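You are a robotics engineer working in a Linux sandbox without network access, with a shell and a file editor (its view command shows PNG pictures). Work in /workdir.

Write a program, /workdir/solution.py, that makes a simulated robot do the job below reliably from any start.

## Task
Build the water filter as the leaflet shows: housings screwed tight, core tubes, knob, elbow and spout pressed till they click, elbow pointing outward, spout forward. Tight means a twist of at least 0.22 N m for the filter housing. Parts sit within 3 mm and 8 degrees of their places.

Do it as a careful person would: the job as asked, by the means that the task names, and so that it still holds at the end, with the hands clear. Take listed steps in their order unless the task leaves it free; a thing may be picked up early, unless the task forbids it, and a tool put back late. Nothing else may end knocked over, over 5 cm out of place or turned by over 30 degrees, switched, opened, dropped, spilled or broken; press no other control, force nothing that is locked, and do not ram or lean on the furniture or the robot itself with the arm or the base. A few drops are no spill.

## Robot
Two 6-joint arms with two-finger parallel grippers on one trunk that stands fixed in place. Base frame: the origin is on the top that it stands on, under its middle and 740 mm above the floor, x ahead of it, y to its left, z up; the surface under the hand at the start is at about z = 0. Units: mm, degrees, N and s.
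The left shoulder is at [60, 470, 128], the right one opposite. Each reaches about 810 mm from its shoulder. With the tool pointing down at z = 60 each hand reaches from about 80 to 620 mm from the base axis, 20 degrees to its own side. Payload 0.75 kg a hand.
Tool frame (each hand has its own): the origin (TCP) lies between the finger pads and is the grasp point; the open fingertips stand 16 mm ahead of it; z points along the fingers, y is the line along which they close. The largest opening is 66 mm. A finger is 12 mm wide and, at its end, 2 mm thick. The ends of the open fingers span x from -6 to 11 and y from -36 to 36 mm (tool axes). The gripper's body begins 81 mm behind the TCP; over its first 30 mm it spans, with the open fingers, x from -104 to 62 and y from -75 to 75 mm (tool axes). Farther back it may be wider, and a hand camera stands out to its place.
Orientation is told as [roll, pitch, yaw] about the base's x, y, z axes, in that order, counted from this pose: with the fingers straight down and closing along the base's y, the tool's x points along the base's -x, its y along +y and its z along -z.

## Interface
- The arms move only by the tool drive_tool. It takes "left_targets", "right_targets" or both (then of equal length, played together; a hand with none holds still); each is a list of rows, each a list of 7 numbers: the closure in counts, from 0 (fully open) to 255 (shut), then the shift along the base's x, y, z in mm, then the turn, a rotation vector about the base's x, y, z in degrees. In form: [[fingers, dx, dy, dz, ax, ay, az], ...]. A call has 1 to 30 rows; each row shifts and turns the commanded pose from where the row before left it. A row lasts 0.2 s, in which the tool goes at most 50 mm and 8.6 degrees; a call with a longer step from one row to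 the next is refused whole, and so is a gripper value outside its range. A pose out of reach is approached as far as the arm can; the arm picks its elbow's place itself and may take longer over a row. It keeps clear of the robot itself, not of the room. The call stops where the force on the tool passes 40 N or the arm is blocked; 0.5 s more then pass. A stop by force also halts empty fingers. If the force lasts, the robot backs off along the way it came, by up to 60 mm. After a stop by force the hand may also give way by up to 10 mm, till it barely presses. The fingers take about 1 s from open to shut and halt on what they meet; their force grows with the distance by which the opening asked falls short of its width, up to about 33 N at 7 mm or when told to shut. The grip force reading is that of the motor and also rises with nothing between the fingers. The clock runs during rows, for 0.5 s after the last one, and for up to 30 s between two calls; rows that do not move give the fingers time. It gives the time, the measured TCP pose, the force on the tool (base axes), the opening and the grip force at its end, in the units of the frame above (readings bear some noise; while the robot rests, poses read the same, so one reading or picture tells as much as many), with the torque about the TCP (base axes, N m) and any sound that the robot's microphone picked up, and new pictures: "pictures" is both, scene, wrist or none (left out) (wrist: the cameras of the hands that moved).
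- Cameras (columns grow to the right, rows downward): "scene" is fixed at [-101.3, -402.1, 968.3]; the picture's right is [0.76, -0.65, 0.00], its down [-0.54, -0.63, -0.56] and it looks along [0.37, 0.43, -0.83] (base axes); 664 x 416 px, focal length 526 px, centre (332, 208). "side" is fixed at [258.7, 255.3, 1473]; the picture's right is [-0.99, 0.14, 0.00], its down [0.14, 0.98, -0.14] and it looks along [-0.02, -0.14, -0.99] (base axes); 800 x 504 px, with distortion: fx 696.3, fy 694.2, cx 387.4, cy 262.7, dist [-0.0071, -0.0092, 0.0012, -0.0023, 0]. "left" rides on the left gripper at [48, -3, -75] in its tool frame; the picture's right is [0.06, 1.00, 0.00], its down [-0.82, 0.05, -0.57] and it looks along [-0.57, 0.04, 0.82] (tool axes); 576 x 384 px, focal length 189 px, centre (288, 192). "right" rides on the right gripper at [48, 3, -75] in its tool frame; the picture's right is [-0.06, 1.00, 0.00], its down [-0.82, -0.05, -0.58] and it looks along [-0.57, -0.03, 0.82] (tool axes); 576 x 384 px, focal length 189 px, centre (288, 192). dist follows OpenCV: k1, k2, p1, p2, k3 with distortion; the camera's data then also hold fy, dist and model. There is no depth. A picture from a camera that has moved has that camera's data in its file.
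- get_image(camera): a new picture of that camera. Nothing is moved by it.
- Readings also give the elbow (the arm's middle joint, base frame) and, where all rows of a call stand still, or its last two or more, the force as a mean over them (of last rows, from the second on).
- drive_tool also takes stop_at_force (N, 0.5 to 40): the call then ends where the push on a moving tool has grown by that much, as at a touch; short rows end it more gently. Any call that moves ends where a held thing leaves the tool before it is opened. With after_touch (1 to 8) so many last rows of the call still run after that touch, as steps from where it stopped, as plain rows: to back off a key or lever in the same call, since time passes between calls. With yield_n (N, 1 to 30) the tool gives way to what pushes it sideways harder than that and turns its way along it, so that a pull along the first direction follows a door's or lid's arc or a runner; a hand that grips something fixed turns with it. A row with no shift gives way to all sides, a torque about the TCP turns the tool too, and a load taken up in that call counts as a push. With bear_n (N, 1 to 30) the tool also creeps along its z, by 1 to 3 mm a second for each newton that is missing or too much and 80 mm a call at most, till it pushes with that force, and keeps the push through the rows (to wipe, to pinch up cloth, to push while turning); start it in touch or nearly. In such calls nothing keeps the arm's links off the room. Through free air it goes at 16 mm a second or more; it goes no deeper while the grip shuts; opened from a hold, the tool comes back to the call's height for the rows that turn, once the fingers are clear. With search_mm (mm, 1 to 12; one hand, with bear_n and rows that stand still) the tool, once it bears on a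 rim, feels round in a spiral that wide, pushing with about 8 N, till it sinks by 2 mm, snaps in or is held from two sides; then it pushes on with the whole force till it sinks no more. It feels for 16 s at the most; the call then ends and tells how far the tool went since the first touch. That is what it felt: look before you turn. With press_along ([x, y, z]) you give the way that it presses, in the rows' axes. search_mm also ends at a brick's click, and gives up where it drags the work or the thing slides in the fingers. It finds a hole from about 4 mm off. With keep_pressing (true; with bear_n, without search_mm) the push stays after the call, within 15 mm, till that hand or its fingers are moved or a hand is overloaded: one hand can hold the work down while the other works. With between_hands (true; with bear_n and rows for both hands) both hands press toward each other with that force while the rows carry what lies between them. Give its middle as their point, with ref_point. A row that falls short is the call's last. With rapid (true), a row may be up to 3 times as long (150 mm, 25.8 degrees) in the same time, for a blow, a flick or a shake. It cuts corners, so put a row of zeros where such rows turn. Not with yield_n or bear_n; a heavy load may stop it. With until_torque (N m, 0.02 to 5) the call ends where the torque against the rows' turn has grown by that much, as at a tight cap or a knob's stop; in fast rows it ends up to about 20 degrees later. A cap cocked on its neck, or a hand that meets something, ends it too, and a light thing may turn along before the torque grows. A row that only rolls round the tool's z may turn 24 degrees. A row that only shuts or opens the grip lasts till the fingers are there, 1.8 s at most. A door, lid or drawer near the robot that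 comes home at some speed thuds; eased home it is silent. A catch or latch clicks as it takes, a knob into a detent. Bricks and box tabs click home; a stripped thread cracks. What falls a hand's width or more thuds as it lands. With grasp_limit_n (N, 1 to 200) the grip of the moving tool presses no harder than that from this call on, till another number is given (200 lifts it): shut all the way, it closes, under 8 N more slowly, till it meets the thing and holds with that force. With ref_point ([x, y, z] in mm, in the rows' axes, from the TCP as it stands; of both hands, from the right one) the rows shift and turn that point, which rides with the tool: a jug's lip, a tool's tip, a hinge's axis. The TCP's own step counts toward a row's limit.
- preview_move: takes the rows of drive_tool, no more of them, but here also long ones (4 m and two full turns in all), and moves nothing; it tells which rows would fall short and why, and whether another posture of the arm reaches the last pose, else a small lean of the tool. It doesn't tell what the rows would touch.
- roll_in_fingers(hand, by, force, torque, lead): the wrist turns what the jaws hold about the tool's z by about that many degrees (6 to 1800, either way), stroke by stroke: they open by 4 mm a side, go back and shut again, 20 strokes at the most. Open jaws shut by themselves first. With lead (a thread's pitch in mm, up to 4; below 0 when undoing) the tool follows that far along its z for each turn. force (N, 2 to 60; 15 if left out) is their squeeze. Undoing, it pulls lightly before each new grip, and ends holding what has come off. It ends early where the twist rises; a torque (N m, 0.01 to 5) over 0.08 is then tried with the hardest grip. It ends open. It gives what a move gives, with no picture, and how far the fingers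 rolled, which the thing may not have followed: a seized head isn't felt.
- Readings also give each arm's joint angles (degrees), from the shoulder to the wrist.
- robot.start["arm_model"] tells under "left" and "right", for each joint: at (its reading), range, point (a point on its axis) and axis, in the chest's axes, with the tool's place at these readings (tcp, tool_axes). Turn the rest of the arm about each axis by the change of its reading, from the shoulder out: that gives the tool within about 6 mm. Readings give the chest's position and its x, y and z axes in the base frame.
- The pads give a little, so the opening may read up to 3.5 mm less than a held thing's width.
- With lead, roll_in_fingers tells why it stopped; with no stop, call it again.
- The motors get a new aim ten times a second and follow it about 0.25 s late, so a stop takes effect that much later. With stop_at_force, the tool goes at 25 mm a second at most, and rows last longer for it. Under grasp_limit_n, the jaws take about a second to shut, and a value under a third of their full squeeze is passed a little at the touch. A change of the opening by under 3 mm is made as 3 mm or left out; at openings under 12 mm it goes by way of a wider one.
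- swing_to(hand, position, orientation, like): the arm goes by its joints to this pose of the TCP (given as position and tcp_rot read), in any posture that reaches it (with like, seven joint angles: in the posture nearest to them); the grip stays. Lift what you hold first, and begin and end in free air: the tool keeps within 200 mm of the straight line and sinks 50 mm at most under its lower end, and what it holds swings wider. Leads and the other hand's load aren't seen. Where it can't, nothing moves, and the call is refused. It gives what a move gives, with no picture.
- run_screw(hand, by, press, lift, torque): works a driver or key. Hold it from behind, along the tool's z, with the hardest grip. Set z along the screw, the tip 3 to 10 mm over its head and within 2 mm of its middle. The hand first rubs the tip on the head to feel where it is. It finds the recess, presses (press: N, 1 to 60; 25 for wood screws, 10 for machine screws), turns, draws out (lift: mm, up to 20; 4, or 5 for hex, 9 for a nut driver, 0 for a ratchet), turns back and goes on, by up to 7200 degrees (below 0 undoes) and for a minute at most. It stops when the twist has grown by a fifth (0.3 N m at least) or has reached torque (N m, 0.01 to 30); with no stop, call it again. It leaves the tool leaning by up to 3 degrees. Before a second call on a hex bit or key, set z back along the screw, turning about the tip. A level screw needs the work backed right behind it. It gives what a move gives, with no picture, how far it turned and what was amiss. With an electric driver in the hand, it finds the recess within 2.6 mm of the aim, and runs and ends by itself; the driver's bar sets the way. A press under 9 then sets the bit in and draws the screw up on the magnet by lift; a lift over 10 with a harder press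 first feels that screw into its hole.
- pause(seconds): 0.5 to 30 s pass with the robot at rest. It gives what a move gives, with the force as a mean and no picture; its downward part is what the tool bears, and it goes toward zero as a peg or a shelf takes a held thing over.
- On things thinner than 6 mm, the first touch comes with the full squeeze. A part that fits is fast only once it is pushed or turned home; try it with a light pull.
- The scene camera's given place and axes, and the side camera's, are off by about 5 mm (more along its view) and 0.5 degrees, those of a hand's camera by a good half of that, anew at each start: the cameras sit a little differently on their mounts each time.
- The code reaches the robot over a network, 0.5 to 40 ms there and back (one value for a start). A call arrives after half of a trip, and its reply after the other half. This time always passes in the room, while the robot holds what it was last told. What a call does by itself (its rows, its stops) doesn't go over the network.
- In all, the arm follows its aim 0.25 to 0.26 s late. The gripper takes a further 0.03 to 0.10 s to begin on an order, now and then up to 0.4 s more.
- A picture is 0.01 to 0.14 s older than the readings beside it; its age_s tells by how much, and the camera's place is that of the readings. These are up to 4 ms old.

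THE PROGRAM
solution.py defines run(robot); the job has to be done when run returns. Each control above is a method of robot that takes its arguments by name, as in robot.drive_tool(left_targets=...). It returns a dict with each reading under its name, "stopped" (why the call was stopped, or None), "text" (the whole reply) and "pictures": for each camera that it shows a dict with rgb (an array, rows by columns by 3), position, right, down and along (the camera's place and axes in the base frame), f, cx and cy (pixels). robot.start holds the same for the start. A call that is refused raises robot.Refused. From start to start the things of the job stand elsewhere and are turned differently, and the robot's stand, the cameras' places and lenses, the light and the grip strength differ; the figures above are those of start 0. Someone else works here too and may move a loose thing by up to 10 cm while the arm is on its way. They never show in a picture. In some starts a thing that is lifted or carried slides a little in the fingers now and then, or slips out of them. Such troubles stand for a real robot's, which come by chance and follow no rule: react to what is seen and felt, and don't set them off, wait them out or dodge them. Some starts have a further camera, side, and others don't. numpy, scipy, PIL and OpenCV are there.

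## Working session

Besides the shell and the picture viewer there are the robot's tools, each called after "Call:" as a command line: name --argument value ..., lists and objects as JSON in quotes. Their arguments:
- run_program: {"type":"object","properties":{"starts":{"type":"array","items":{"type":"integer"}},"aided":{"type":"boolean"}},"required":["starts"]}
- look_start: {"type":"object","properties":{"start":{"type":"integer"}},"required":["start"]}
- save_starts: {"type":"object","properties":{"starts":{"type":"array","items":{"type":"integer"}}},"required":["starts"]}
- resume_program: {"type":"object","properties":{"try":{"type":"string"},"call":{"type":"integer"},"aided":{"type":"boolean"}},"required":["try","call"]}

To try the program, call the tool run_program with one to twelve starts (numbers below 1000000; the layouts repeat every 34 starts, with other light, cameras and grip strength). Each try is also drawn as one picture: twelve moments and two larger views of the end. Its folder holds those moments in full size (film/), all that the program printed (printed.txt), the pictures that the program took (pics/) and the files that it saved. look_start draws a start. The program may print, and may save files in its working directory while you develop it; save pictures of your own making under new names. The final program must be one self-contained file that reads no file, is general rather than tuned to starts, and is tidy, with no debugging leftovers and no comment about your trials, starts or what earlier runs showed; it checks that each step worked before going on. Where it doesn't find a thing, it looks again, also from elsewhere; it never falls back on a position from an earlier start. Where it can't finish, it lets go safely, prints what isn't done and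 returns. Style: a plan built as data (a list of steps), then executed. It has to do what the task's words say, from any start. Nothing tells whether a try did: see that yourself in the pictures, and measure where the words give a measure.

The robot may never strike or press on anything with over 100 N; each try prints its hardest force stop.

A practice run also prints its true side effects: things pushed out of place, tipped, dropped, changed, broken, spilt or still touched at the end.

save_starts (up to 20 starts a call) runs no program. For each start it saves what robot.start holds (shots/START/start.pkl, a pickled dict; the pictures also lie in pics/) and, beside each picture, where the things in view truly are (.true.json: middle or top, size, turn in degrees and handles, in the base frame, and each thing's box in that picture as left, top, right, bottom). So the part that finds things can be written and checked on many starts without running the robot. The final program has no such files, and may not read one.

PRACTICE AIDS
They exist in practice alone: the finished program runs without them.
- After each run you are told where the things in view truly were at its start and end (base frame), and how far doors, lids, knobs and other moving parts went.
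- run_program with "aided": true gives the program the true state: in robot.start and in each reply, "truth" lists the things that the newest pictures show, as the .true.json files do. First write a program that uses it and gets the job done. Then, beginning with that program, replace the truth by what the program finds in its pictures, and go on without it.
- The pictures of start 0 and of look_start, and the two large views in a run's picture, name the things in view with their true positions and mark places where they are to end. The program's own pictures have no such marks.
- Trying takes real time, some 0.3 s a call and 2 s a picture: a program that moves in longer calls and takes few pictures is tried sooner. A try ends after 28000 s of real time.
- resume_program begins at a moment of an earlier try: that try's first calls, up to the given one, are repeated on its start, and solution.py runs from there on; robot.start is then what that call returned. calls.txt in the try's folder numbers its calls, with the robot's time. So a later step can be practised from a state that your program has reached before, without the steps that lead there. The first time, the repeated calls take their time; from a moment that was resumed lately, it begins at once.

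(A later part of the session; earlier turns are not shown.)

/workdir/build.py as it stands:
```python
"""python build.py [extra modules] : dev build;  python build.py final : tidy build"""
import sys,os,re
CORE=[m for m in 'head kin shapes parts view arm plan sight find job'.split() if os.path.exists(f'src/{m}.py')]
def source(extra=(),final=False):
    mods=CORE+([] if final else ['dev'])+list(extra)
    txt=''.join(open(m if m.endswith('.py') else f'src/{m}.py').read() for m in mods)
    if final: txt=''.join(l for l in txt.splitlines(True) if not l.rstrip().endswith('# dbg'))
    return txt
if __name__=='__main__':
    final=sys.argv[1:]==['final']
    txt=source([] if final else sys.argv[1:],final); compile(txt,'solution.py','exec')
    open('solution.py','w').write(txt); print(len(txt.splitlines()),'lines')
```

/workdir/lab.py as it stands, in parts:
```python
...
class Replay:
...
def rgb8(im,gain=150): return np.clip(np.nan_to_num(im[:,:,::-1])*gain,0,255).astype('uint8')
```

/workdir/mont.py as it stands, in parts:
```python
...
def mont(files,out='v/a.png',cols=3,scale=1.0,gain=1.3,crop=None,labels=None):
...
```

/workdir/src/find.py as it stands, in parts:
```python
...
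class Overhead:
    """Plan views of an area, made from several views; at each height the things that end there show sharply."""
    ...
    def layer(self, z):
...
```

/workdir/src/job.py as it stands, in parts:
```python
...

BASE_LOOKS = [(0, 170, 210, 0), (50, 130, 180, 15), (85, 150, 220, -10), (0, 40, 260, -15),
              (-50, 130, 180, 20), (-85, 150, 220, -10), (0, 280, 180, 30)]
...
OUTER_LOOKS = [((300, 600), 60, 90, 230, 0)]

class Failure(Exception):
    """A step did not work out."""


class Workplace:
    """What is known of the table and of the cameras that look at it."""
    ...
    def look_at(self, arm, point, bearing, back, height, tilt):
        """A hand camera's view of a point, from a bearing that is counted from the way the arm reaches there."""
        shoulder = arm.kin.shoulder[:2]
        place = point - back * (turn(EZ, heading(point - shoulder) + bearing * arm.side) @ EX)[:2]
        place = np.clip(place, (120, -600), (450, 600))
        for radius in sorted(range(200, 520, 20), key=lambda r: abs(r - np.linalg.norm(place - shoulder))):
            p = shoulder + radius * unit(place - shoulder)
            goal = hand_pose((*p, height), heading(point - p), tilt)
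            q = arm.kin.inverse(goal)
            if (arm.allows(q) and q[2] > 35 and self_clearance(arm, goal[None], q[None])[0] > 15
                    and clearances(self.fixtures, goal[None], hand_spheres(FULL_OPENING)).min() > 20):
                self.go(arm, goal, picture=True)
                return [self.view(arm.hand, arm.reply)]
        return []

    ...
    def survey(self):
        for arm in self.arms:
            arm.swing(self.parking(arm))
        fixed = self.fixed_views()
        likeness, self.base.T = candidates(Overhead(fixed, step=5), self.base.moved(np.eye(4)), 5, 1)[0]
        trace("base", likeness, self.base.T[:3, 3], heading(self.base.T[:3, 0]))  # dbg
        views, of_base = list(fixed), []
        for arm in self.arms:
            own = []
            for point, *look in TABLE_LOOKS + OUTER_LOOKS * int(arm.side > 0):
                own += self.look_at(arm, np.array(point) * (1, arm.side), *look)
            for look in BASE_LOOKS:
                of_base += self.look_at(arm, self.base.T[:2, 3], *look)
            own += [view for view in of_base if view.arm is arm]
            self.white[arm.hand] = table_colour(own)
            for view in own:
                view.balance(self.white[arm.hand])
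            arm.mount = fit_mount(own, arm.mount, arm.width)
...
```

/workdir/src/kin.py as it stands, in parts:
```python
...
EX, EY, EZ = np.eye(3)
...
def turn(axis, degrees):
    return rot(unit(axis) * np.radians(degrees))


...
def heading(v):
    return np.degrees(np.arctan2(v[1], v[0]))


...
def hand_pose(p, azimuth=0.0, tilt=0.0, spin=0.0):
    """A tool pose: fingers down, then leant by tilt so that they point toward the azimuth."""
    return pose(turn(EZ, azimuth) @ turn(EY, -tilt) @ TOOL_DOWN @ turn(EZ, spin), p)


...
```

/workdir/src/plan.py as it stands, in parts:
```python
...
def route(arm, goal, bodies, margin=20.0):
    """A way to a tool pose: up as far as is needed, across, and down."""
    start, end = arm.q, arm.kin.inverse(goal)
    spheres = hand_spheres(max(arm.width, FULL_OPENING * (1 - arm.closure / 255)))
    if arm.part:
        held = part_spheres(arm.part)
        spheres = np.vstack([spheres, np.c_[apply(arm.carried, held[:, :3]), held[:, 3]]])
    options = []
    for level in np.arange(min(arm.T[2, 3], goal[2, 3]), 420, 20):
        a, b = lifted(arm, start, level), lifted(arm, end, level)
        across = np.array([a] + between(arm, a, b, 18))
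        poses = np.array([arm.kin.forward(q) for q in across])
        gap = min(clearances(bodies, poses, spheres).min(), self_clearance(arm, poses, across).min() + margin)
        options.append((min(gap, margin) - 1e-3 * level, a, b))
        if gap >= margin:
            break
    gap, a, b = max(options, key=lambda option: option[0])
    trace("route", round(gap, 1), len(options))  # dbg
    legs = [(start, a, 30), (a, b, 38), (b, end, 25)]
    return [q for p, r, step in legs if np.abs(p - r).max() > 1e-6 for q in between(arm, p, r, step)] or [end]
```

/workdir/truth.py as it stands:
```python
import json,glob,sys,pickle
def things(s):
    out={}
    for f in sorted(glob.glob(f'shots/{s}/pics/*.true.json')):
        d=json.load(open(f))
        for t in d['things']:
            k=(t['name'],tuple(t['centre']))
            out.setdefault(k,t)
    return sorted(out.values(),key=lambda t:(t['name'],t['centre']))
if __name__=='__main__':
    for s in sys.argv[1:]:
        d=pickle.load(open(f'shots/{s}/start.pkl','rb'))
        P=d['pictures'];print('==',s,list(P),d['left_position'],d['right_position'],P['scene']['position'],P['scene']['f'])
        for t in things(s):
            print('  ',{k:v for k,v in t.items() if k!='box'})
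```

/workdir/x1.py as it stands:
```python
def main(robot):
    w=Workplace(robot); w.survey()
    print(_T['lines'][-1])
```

View /workdir/v/a.png

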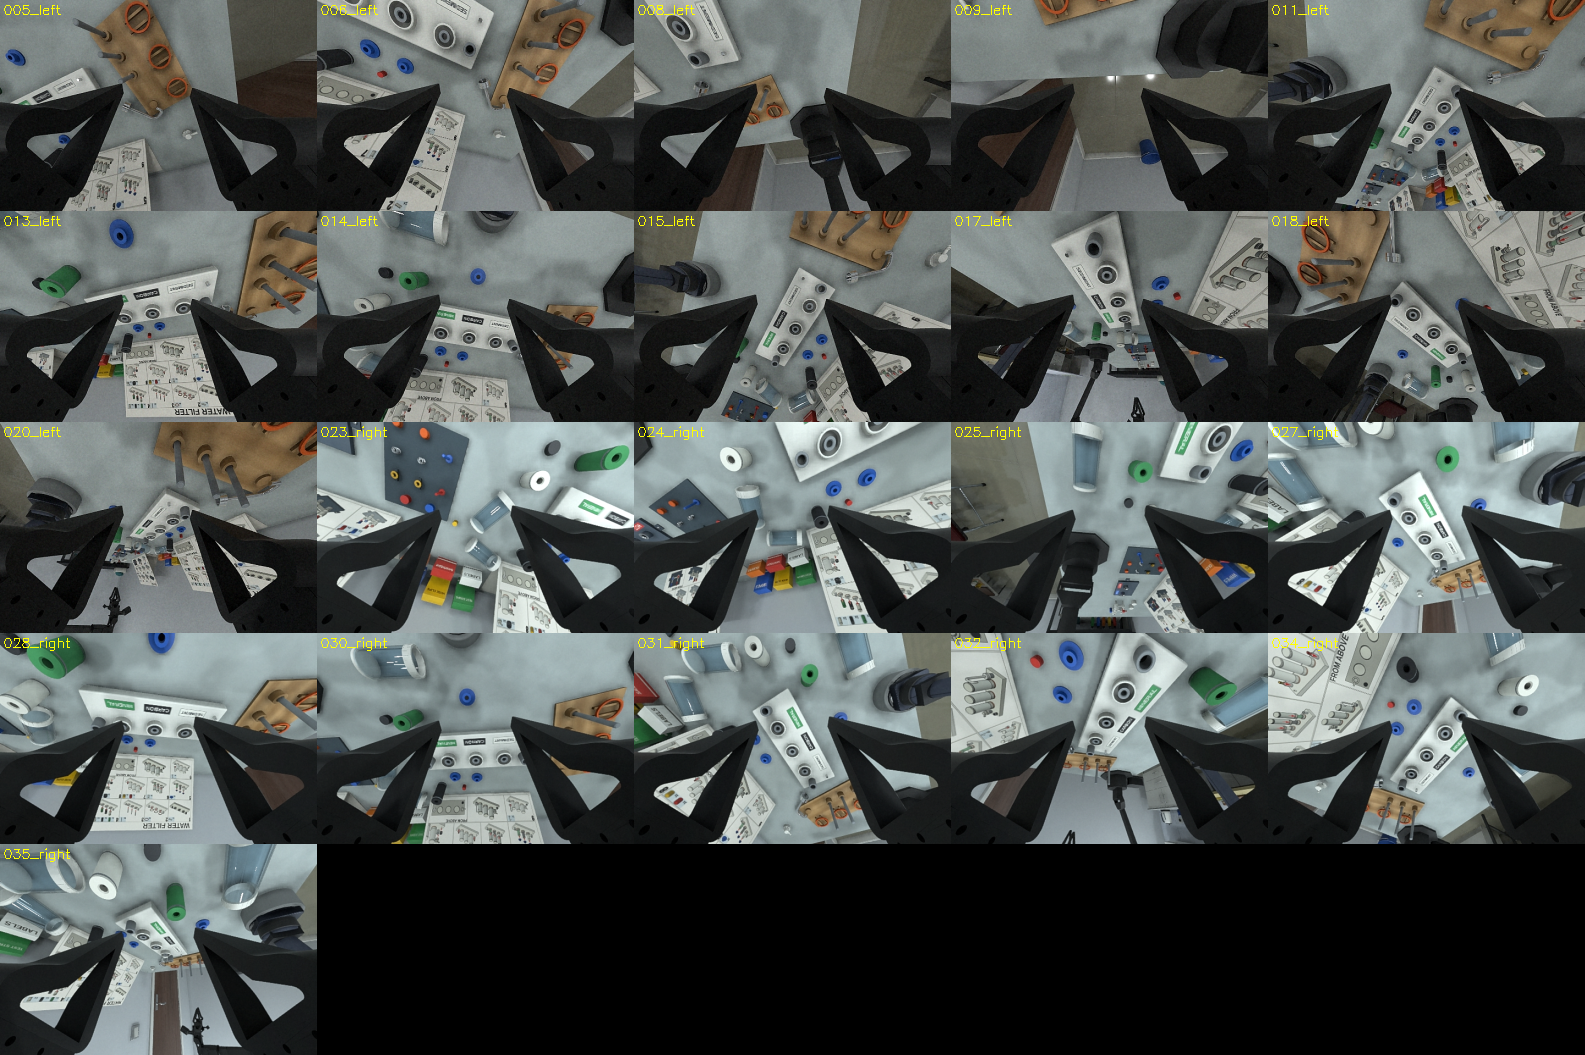

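```bash
cd /workdir; python - <<'E'
s=open('src/job.py').read()
i=s.index('BASE_LOOKS =');j=s.index('\n\nclass Failure')
s=s[:i]+'''BASE_LOOKS = [(0, 40, 210, 0), (50, 90, 180, 15), (90, 10, 210, -10), (0, -20, 230, -15),
              (-50, 100, 180, 20), (-90, 10, 210, -10), (0, 160, 180, 30)]
TABLE_LOOKS = [((300, 430), -80, 0, 240, -8), ((400, 290), -50, 20, 230, 0), ((130, 220), 0, 0, 230, -8), ((420, 130), 30, 20, 230, 0)]
OUTER_LOOK = ((300, 600), 60, 20, 230, 0)
'''+s[j:]
s=s.replace("TABLE_LOOKS + OUTER_LOOKS * int(arm.side > 0)","[OUTER_LOOK] * int(arm.side > 0) + TABLE_LOOKS")
s=s.replace('''        place = point - back * (turn(EZ, heading(point - shoulder) + bearing * arm.side) @ EX)[:2]
        place = np.clip(place, (120, -600), (450, 600))
''','''        facing = (turn(EZ, heading(point - shoulder) + bearing * arm.side) @ EX)[:2]
        place = np.clip(point - back * facing, (120, -600), (450, 600))
''')
s=s.replace('''            goal = hand_pose((*p, height), heading(point - p), tilt)
''','''            goal = hand_pose((*p, height), heading(place + 120 * facing - p), tilt)
''')
open('src/job.py','w').write(s)
E
sed -i 's/    trace("route", round(gap, 1), len(options))  # dbg/    if gap < 15: trace("route", round(gap, 1), len(options))  # dbg/' src/plan.py
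python build.py x1.py
```

```text
1249 lines
```

Call:
run_program --starts '[0,6,10,13,18,23,27,30]'

```text
start 0: the program ran to its end; ended at 73 s after 28 calls; force stops 0; side effects: none; picture: runs/010_start0/film.png
truly, at the start (base frame, mm): filter base middle [308.0, 10.0, 29.0], turned -90.0 degrees; seal ring middle [205.0, 358.0, 19.0], turned -80.0 degrees; white cartridge middle [268.0, -252.0, 35.0], turned 70.0 degrees; top disc middle [431.0, -78.0, 8.0], turned -8.0 degrees; seal ring middle [298.0, 375.0, 19.0], turned -80.0 degrees; black cartridge middle [478.0, -140.0, 35.0], turned 0.0 degrees; top disc middle [150.0, -1.0, 8.0], turned 37.0 degrees; seal ring middle [392.0, 391.0, 19.0], turned -80.0 degrees; green cartridge middle [189.0, -149.0, 35.0], turned 152.0 degrees; top disc middle [440.0, 6.0, 8.0], turned 3.0 degrees; inlet strainer middle [451.0, -393.0, 9.0], turned -61.0 degrees; check valve middle [485.0, -49.0, 9.0], turned 33.0 degrees; core tube middle [205.0, 269.0, 62.0], turned -80.0 degrees; filter housing middle [71.0, -149.0, 28.0], turned -92.0 degrees; core tube middle [260.0, 279.0, 62.0], turned -80.0 degrees; filter housing middle [376.0, -306.0, 28.0], turned -26.0 degrees
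truly, at the end (base frame, mm): filter base middle [308.0, 10.0, 29.0], turned -90.0 degrees; seal ring middle [205.0, 358.0, 19.0], turned -80.0 degrees; white cartridge middle [268.0, -252.0, 35.0], turned 70.0 degrees; top disc middle [431.0, -78.0, 8.0], turned -8.0 degrees; seal ring middle [298.0, 375.0, 19.0], turned -80.0 degrees; black cartridge middle [478.0, -140.0, 35.0], turned 0.0 degrees; top disc middle [150.0, -1.0, 8.0], turned 37.0 degrees; seal ring middle [392.0, 391.0, 19.0], turned -80.0 degrees; green cartridge middle [189.0, -149.0, 35.0], turned 152.0 degrees; top disc middle [440.0, 6.0, 8.0], turned 3.0 degrees; inlet strainer middle [451.0, -393.0, 9.0], turned -61.0 degrees; check valve middle [485.0, -49.0, 9.0], turned 33.0 degrees; core tube middle [205.0, 269.0, 62.0], turned -80.0 degrees; filter housing middle [71.0, -149.0, 28.0], turned -92.0 degrees; core tube middle [260.0, 279.0, 62.0], turned -80.0 degrees; filter housing middle [376.0, -306.0, 28.0], turned -26.0 degrees
[28] calibrated 14 [ 0.05 -0.17  0.07  0.79 -0.17 -0.11 -1.2   2.02  3.41  1.14  0.13  0.24 -2.2  -0.64 -0.99] [0.45 0.49 0.51 0.57 0.92 0.34]
calls 28 real 105 cpu 4

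start 6: the program ran to its end; ended at 73 s after 28 calls; force stops 0; side effects: none; picture: runs/010_start6/film.png
truly, at the start (base frame, mm): filter base middle [236.0, -53.0, 29.0], turned 2.0 degrees; seal ring middle [243.0, 334.0, 19.0], turned -98.0 degrees; white cartridge middle [301.0, -172.0, 35.0], turned 84.0 degrees; top disc middle [270.0, 116.0, 8.0], turned 55.0 degrees; seal ring middle [337.0, 321.0, 19.0], turned -98.0 degrees; black cartridge middle [462.0, -108.0, 35.0], turned -110.0 degrees; top disc middle [419.0, 137.0, 8.0], turned -82.0 degrees; seal ring middle [432.0, 308.0, 19.0], turned -98.0 degrees; green cartridge middle [379.0, -266.0, 35.0], turned -138.0 degrees; top disc middle [379.0, 64.0, 8.0], turned -23.0 degrees; inlet strainer middle [213.0, 111.0, 9.0], turned 54.0 degrees; check valve middle [449.0, -332.0, 9.0], turned -163.0 degrees; core tube middle [217.0, 250.0, 62.0], turned -98.0 degrees; filter housing middle [177.0, -258.0, 28.0], turned -158.0 degrees; core tube middle [271.0, 242.0, 62.0], turned -98.0 degrees; filter housing middle [333.0, -352.0, 28.0], turned 176.0 degrees
truly, at the end (base frame, mm): filter base middle [236.0, -53.0, 29.0], turned 2.0 degrees; seal ring middle [243.0, 334.0, 19.0], turned -98.0 degrees; white cartridge middle [301.0, -172.0, 35.0], turned 84.0 degrees; top disc middle [270.0, 116.0, 8.0], turned 55.0 degrees; seal ring middle [337.0, 321.0, 19.0], turned -98.0 degrees; black cartridge middle [462.0, -108.0, 35.0], turned -110.0 degrees; top disc middle [419.0, 137.0, 8.0], turned -82.0 degrees; seal ring middle [432.0, 308.0, 19.0], turned -98.0 degrees; green cartridge middle [379.0, -266.0, 35.0], turned -138.0 degrees; top disc middle [379.0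, 64.0, 8.0], turned -23.0 degrees; inlet strainer middle [213.0, 111.0, 9.0], turned 54.0 degrees; check valve middle [449.0, -332.0, 9.0], turned -163.0 degrees; core tube middle [217.0, 250.0, 62.0], turned -98.0 degrees; filter housing middle [177.0, -258.0, 28.0], turned -158.0 degrees; core tube middle [271.0, 242.0, 62.0], turned -98.0 degrees; filter housing middle [333.0, -352.0, 28.0], turned 176.0 degrees
[28] calibrated 14 [ 0.31  0.41 -0.02  1.74 -0.44 -0.02 -3.39  1.26  1.38 -0.49 -0.34  0.32  1.3  -0.72 -4.82] [0.5  0.42 0.49 1.19 0.62 0.47]
calls 28 real 102 cpu 4

start 10: the program ran to its end; ended at 70 s after 28 calls; force stops 0; side effects: none; picture: runs/010_start10/film.png
truly, at the start (base frame, mm): filter base middle [239.0, 105.0, 29.0], turned -80.0 degrees; seal ring middle [278.0, 432.0, 19.0], turned -90.0 degrees; white cartridge middle [328.0, -126.0, 35.0], turned 14.0 degrees; top disc middle [510.0, 524.0, 8.0], turned -51.0 degrees; seal ring middle [373.0, 432.0, 19.0], turned -90.0 degrees; black cartridge middle [418.0, 155.0, 35.0], turned 179.0 degrees; top disc middle [476.0, -32.0, 8.0], turned -50.0 degrees; seal ring middle [468.0, 432.0, 19.0], turned -90.0 degrees; green cartridge middle [463.0, 82.0, 35.0], turned 124.0 degrees; top disc middle [384.0, -9.0, 8.0], turned -86.0 degrees; inlet strainer middle [457.0, 233.0, 9.0], turned 54.0 degrees; check valve middle [503.0, 233.0, 9.0], turned -119.0 degrees; core tube middle [263.0, 345.0, 62.0], turned -90.0 degrees; filter housing middle [120.0, -181.0, 28.0], turned -152.0 degrees; core tube middle [318.0, 345.0, 62.0], turned -90.0 degrees; filter housing middle [370.0, -229.0, 28.0], turned -138.0 degrees
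truly, at the end (base frame, mm): filter base middle [239.0, 105.0, 29.0], turned -80.0 degrees; seal ring middle [278.0, 432.0, 19.0], turned -90.0 degrees; white cartridge middle [328.0, -126.0, 35.0], turned 14.0 degrees; top disc middle [510.0, 524.0, 8.0], turned -51.0 degrees; seal ring middle [373.0, 432.0, 19.0], turned -90.0 degrees; black cartridge middle [418.0, 155.0, 35.0], turned 179.0 degrees; top disc middle [476.0, -32.0, 8.0], turned -50.0 degrees; seal ring middle [468.0, 432.0, 19.0], turned -90.0 degrees; green cartridge middle [463.0, 82.0, 35.0], turned 124.0 degrees; top disc middle [384.0, -9.0, 8.0], turned -86.0 degrees; inlet strainer middle [457.0, 233.0, 9.0], turned 54.0 degrees; check valve middle [503.0, 233.0, 9.0], turned -119.0 degrees; core tube middle [263.0, 345.0, 62.0], turned -90.0 degrees; filter housing middle [120.0, -181.0, 28.0], turned -152.0 degrees; core tube middle [318.0, 345.0, 62.0], turned -90.0 degrees; filter housing middle [370.0, -229.0, 28.0], turned -138.0 degrees
[28] calibrated 14 [-0.04 -0.1   0.03  1.39 -0.19  0.09 -2.35  3.27 -0.39  0.62  0.    0.04 -1.1   1.95 -2.25] [0.46 0.45 0.44 0.59 0.9  0.31]
calls 28 real 81 cpu 4

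start 13: the program ran to its end; ended at 75 s after 28 calls; force stops 0; side effects: none; picture: runs/010_start13/film.png
truly, at the start (base frame, mm): filter base middle [225.0, -12.0, 29.0], turned -79.0 degrees; seal ring middle [171.0, 312.0, 19.0], turned -90.0 degrees; white cartridge middle [146.0, -295.0, 35.0], turned -52.0 degrees; top disc middle [525.0, 437.0, 8.0], turned 163.0 degrees; seal ring middle [266.0, 312.0, 19.0], turned -90.0 degrees; black cartridge middle [479.0, -373.0, 35.0], turned 9.0 degrees; top disc middle [433.0, 82.0, 8.0], turned -90.0 degrees; seal ring middle [361.0, 312.0, 19.0], turned -90.0 degrees; green cartridge middle [307.0, -259.0, 35.0], turned 24.0 degrees; top disc middle [400.0, -133.0, 8.0], turned -12.0 degrees; inlet strainer middle [460.0, -317.0, 9.0], turned 110.0 degrees; check valve middle [502.0, 137.0, 9.0], turned -145.0 degrees; core tube middle [156.0, 225.0, 62.0], turned -90.0 degrees; filter housing middle [252.0, -342.0, 28.0], turned -154.0 degrees; core tube middle [211.0, 225.0, 62.0], turned -90.0 degrees; filter housing middle [388.0, -223.0, 58.0], turned -110.0 degrees
truly, at the end (base frame, mm): filter base middle [225.0, -12.0, 29.0], turned -79.0 degrees; seal ring middle [171.0, 312.0, 19.0], turned -90.0 degrees; white cartridge middle [146.0, -295.0, 35.0], turned -52.0 degrees; top disc middle [525.0, 437.0, 8.0], turned 163.0 degrees; seal ring middle [266.0, 312.0, 19.0], turned -90.0 degrees; black cartridge middle [479.0, -373.0, 35.0], turned 9.0 degrees; top disc middle [433.0, 82.0, 8.0], turned -90.0 degrees; seal ring middle [361.0, 312.0, 19.0], turned -90.0 degrees; green cartridge middle [307.0, -259.0, 35.0], turned 24.0 degrees; top disc middle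 [400.0, -133.0, 8.0], turned -12.0 degrees; inlet strainer middle [460.0, -317.0, 9.0], turned 110.0 degrees; check valve middle [502.0, 137.0, 9.0], turned -145.0 degrees; core tube middle [156.0, 225.0, 62.0], turned -90.0 degrees; filter housing middle [252.0, -342.0, 28.0], turned -154.0 degrees; core tube middle [211.0, 225.0, 62.0], turned -90.0 degrees; filter housing middle [388.0, -223.0, 58.0], turned -110.0 degrees
[28] calibrated 14 [ 0.43  0.24  0.03  1.59 -0.42 -0.36 -3.15  1.79 -0.22  0.41  0.36 -0.39 -0.78  0.37 -1.46] [0.53 0.54 0.58 0.5  1.04 0.31]
calls 28 real 85 cpu 4

start 18: the program ran to its end; ended at 71 s after 28 calls; force stops 0; side effects: none; picture: runs/010_start18/film.png
truly, at the start (base frame, mm): filter base middle [314.0, 58.0, 29.0], turned -90.0 degrees; seal ring middle [276.0, 385.0, 19.0], turned -79.0 degrees; white cartridge middle [164.0, 53.0, 35.0], turned -14.0 degrees; top disc middle [461.0, 181.0, 8.0], turned -93.0 degrees; seal ring middle [369.0, 404.0, 19.0], turned -79.0 degrees; black cartridge middle [333.0, -272.0, 35.0], turned 154.0 degrees; top disc middle [488.0, -8.0, 8.0], turned -14.0 degrees; seal ring middle [462.0, 423.0, 19.0], turned -79.0 degrees; green cartridge middle [554.0, -345.0, 35.0], turned -55.0 degrees; top disc middle [177.0, -55.0, 8.0], turned 146.0 degrees; inlet strainer middle [98.0, -81.0, 9.0], turned 36.0 degrees; check valve middle [425.0, -72.0, 9.0], turned 69.0 degrees; core tube middle [279.0, 297.0, 62.0], turned -79.0 degrees; filter housing middle [334.0, -190.0, 28.0], turned 174.0 degrees; core tube middle [333.0, 308.0, 62.0], turned -79.0 degrees; filter housing middle [133.0, -246.0, 28.0], turned 131.0 degrees
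truly, at the end (base frame, mm): filter base middle [314.0, 58.0, 29.0], turned -90.0 degrees; seal ring middle [276.0, 385.0, 19.0], turned -79.0 degrees; white cartridge middle [164.0, 53.0, 35.0], turned -14.0 degrees; top disc middle [461.0, 181.0, 8.0], turned -93.0 degrees; seal ring middle [369.0, 404.0, 19.0], turned -79.0 degrees; black cartridge middle [333.0, -272.0, 35.0], turned 154.0 degrees; top disc middle [488.0, -8.0, 8.0], turned -14.0 degrees; seal ring middle [462.0, 423.0, 19.0], turned -79.0 degrees; green cartridge middle [554.0, -345.0, 35.0], turned -55.0 degrees; top disc middle [177.0, -55.0, 8.0], turned 146.0 degrees; inlet strainer middle [98.0, -81.0, 9.0], turned 36.0 degrees; check valve middle [425.0, -72.0, 9.0], turned 69.0 degrees; core tube middle [279.0, 297.0, 62.0], turned -79.0 degrees; filter housing middle [334.0, -190.0, 28.0], turned 174.0 degrees; core tube middle [333.0, 308.0, 62.0], turned -79.0 degrees; filter housing middle [133.0, -246.0, 28.0], turned 131.0 degrees
[28] calibrated 14 [ 0.27  0.17  0.04 -0.4  -0.2   0.04  1.64 -0.09  3.07 -0.94 -0.23 -0.36  3.1   0.26 -5.67] [0.36 0.46 0.49 0.67 0.87 0.38]
calls 28 real 87 cpu 4

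start 23: the program ran to its end; ended at 76 s after 28 calls; force stops 0; side effects: none; picture: runs/010_start23/film.png
truly, at the start (base frame, mm): filter base middle [142.0, 13.0, 29.0], turned 90.0 degrees; seal ring middle [154.0, 333.0, 19.0], turned -92.0 degrees; white cartridge middle [208.0, -244.0, 35.0], turned -32.0 degrees; top disc middle [265.0, 53.0, 8.0], turned 136.0 degrees; seal ring middle [249.0, 330.0, 19.0], turned -92.0 degrees; black cartridge middle [487.0, -109.0, 35.0], turned 8.0 degrees; top disc middle [341.0, 46.0, 8.0], turned -79.0 degrees; seal ring middle [344.0, 327.0, 19.0], turned -92.0 degrees; green cartridge middle [406.0, -151.0, 35.0], turned -156.0 degrees; top disc middle [457.0, -30.0, 8.0], turned -43.0 degrees; inlet strainer middle [238.0, -338.0, 9.0], turned -172.0 degrees; check valve middle [158.0, -342.0, 9.0], turned -90.0 degrees; core tube middle [136.0, 246.0, 62.0], turned -92.0 degrees; filter housing middle [491.0, -283.0, 28.0], turned 174.0 degrees; core tube middle [191.0, 245.0, 62.0], turned -92.0 degrees; filter housing middle [348.0, -341.0, 28.0], turned 132.0 degrees
truly, at the end (base frame, mm): filter base middle [142.0, 13.0, 29.0], turned 90.0 degrees; seal ring middle [154.0, 333.0, 19.0], turned -92.0 degrees; white cartridge middle [208.0, -244.0, 35.0], turned -32.0 degrees; top disc middle [265.0, 53.0, 8.0], turned 136.0 degrees; seal ring middle [249.0, 330.0, 19.0], turned -92.0 degrees; black cartridge middle [487.0, -109.0, 35.0], turned 8.0 degrees; top disc middle [341.0, 46.0, 8.0], turned -79.0 degrees; seal ring middle [344.0, 327.0, 19.0], turned -92.0 degrees; green cartridge middle [406.0, -151.0, 35.0], turned -156.0 degrees; top disc middle [457.0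, -30.0, 8.0], turned -43.0 degrees; inlet strainer middle [238.0, -338.0, 9.0], turned -172.0 degrees; check valve middle [158.0, -342.0, 9.0], turned -90.0 degrees; core tube middle [136.0, 246.0, 62.0], turned -92.0 degrees; filter housing middle [491.0, -283.0, 28.0], turned 174.0 degrees; core tube middle [191.0, 245.0, 62.0], turned -92.0 degrees; filter housing middle [348.0, -341.0, 28.0], turned 132.0 degrees
[28] calibrated 14 [ 0.25  0.32 -0.01  0.5  -0.01  0.34 -1.54 -1.96 -8.71 -2.   -0.4  -0.15  3.04  1.4   2.36] [0.42 0.6  0.52 0.33 1.29 0.29]
calls 28 real 92 cpu 4

start 27: the program ran to its end; ended at 71 s after 28 calls; force stops 0; side effects: none; picture: runs/010_start27/film.png
truly, at the start (base frame, mm): filter base middle [354.0, 26.0, 29.0], turned -90.0 degrees; seal ring middle [278.0, 332.0, 19.0], turned -90.0 degrees; white cartridge middle [562.0, -287.0, 35.0], turned -179.0 degrees; top disc middle [223.0, 449.0, 8.0], turned -44.0 degrees; seal ring middle [373.0, 332.0, 19.0], turned -90.0 degrees; black cartridge middle [132.0, -136.0, 35.0], turned -22.0 degrees; top disc middle [485.0, 143.0, 8.0], turned -15.0 degrees; seal ring middle [468.0, 332.0, 19.0], turned -90.0 degrees; green cartridge middle [503.0, -328.0, 35.0], turned -1.0 degrees; top disc middle [185.0, 21.0, 8.0], turned 164.0 degrees; inlet strainer middle [195.0, -35.0, 9.0], turned -123.0 degrees; check valve middle [389.0, -251.0, 9.0], turned -64.0 degrees; core tube middle [263.0, 245.0, 62.0], turned -90.0 degrees; filter housing middle [240.0, -374.0, 28.0], turned 135.0 degrees; core tube middle [318.0, 245.0, 62.0], turned -90.0 degrees; filter housing middle [432.0, -314.0, 58.0], turned -69.0 degrees
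truly, at the end (base frame, mm): filter base middle [354.0, 26.0, 29.0], turned -90.0 degrees; seal ring middle [278.0, 332.0, 19.0], turned -90.0 degrees; white cartridge middle [562.0, -287.0, 35.0], turned -179.0 degrees; top disc middle [223.0, 449.0, 8.0], turned -44.0 degrees; seal ring middle [373.0, 332.0, 19.0], turned -90.0 degrees; black cartridge middle [132.0, -136.0, 35.0], turned -22.0 degrees; top disc middle [485.0, 143.0, 8.0], turned -15.0 degrees; seal ring middle [468.0, 332.0, 19.0], turned -90.0 degrees; green cartridge middle [503.0, -328.0, 35.0], turned -1.0 degrees; top disc middle [185.0, 21.0, 8.0], turned 164.0 degrees; inlet strainer middle [195.0, -35.0, 9.0], turned -123.0 degrees; check valve middle [389.0, -251.0, 9.0], turned -64.0 degrees; core tube middle [263.0, 245.0, 62.0], turned -90.0 degrees; filter housing middle [240.0, -374.0, 28.0], turned 135.0 degrees; core tube middle [318.0, 245.0, 62.0], turned -90.0 degrees; filter housing middle [432.0, -314.0, 58.0], turned -69.0 degrees
[28] calibrated 14 [ 0.05 -0.16  0.1  -2.27  0.26 -0.28  4.13 -3.22 -1.53 -1.83 -0.02  0.23  2.45  0.79 -0.5 ] [0.36 0.58 0.5  0.43 0.7  0.33]
calls 28 real 97 cpu 4

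start 30: the program ran to its end; ended at 74 s after 28 calls; force stops 0; side effects: none; picture: runs/010_start30/film.png
truly, at the start (base frame, mm): filter base middle [256.0, 26.0, 29.0], turned 89.0 degrees; seal ring middle [267.0, 341.0, 19.0], turned -82.0 degrees; white cartridge middle [403.0, -77.0, 35.0], turned 49.0 degrees; top disc middle [446.0, 102.0, 8.0], turned 83.0 degrees; seal ring middle [361.0, 355.0, 19.0], turned -82.0 degrees; black cartridge middle [232.0, -385.0, 35.0], turned -88.0 degrees; top disc middle [410.0, -179.0, 8.0], turned 178.0 degrees; seal ring middle [455.0, 368.0, 19.0], turned -82.0 degrees; green cartridge middle [88.0, -100.0, 35.0], turned 76.0 degrees; top disc middle [384.0, 75.0, 8.0], turned 90.0 degrees; inlet strainer middle [462.0, 170.0, 9.0], turned 19.0 degrees; check valve middle [322.0, -367.0, 9.0], turned -19.0 degrees; core tube middle [264.0, 253.0, 62.0], turned -82.0 degrees; filter housing middle [304.0, -211.0, 28.0], turned -119.0 degrees; core tube middle [319.0, 261.0, 62.0], turned -82.0 degrees; filter housing middle [363.0, -308.0, 58.0], turned -90.0 degrees
truly, at the end (base frame, mm): filter base middle [256.0, 26.0, 29.0], turned 89.0 degrees; seal ring middle [267.0, 341.0, 19.0], turned -82.0 degrees; white cartridge middle [403.0, -77.0, 35.0], turned 49.0 degrees; top disc middle [446.0, 102.0, 8.0], turned 83.0 degrees; seal ring middle [361.0, 355.0, 19.0], turned -82.0 degrees; black cartridge middle [232.0, -385.0, 35.0], turned -88.0 degrees; top disc middle [410.0, -179.0, 8.0], turned 178.0 degrees; seal ring middle [455.0, 368.0, 19.0], turned -82.0 degrees; green cartridge middle [88.0, -100.0, 35.0], turned 76.0 degrees; top disc middle [384.0, 75.0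, 8.0], turned 90.0 degrees; inlet strainer middle [462.0, 170.0, 9.0], turned 19.0 degrees; check valve middle [322.0, -367.0, 9.0], turned -19.0 degrees; core tube middle [264.0, 253.0, 62.0], turned -82.0 degrees; filter housing middle [304.0, -211.0, 28.0], turned -119.0 degrees; core tube middle [319.0, 261.0, 62.0], turned -82.0 degrees; filter housing middle [363.0, -308.0, 58.0], turned -90.0 degrees
[28] calibrated 14 [ 0.01 -0.45  0.11 -2.33  0.35 -0.31  4.98 -1.13  0.37  0.92  0.26 -0.39 -2.32  0.31  0.96] [0.54 0.61 0.57 0.51 0.96 0.27]
calls 28 real 102 cpu 4
```

```bash
cd /workdir; cat > t3.py <<'E'
exec(open('lab.py').read())
ims=[];lab=[]
for s in (0,18):
    w=Workplace(Replay(f'runs/010_start{s}'));V=w.survey()
    t=time.time();o=Overhead(V,step=2)
    for z in(6.,15.,69.):
        im,ok=o.layer(z);ims.append(rgb8(im*ok[...,None])[::-1,::-1].copy());lab.append(f'{s} z{z}')
    print(time.time()-t)
mont([ims[i] for i in(0,3,1,4,2,5)],cols=2,gain=1,scale=1.3)
E
python t3.py
```

```text
1.1283066272735596
1.1331679821014404
```

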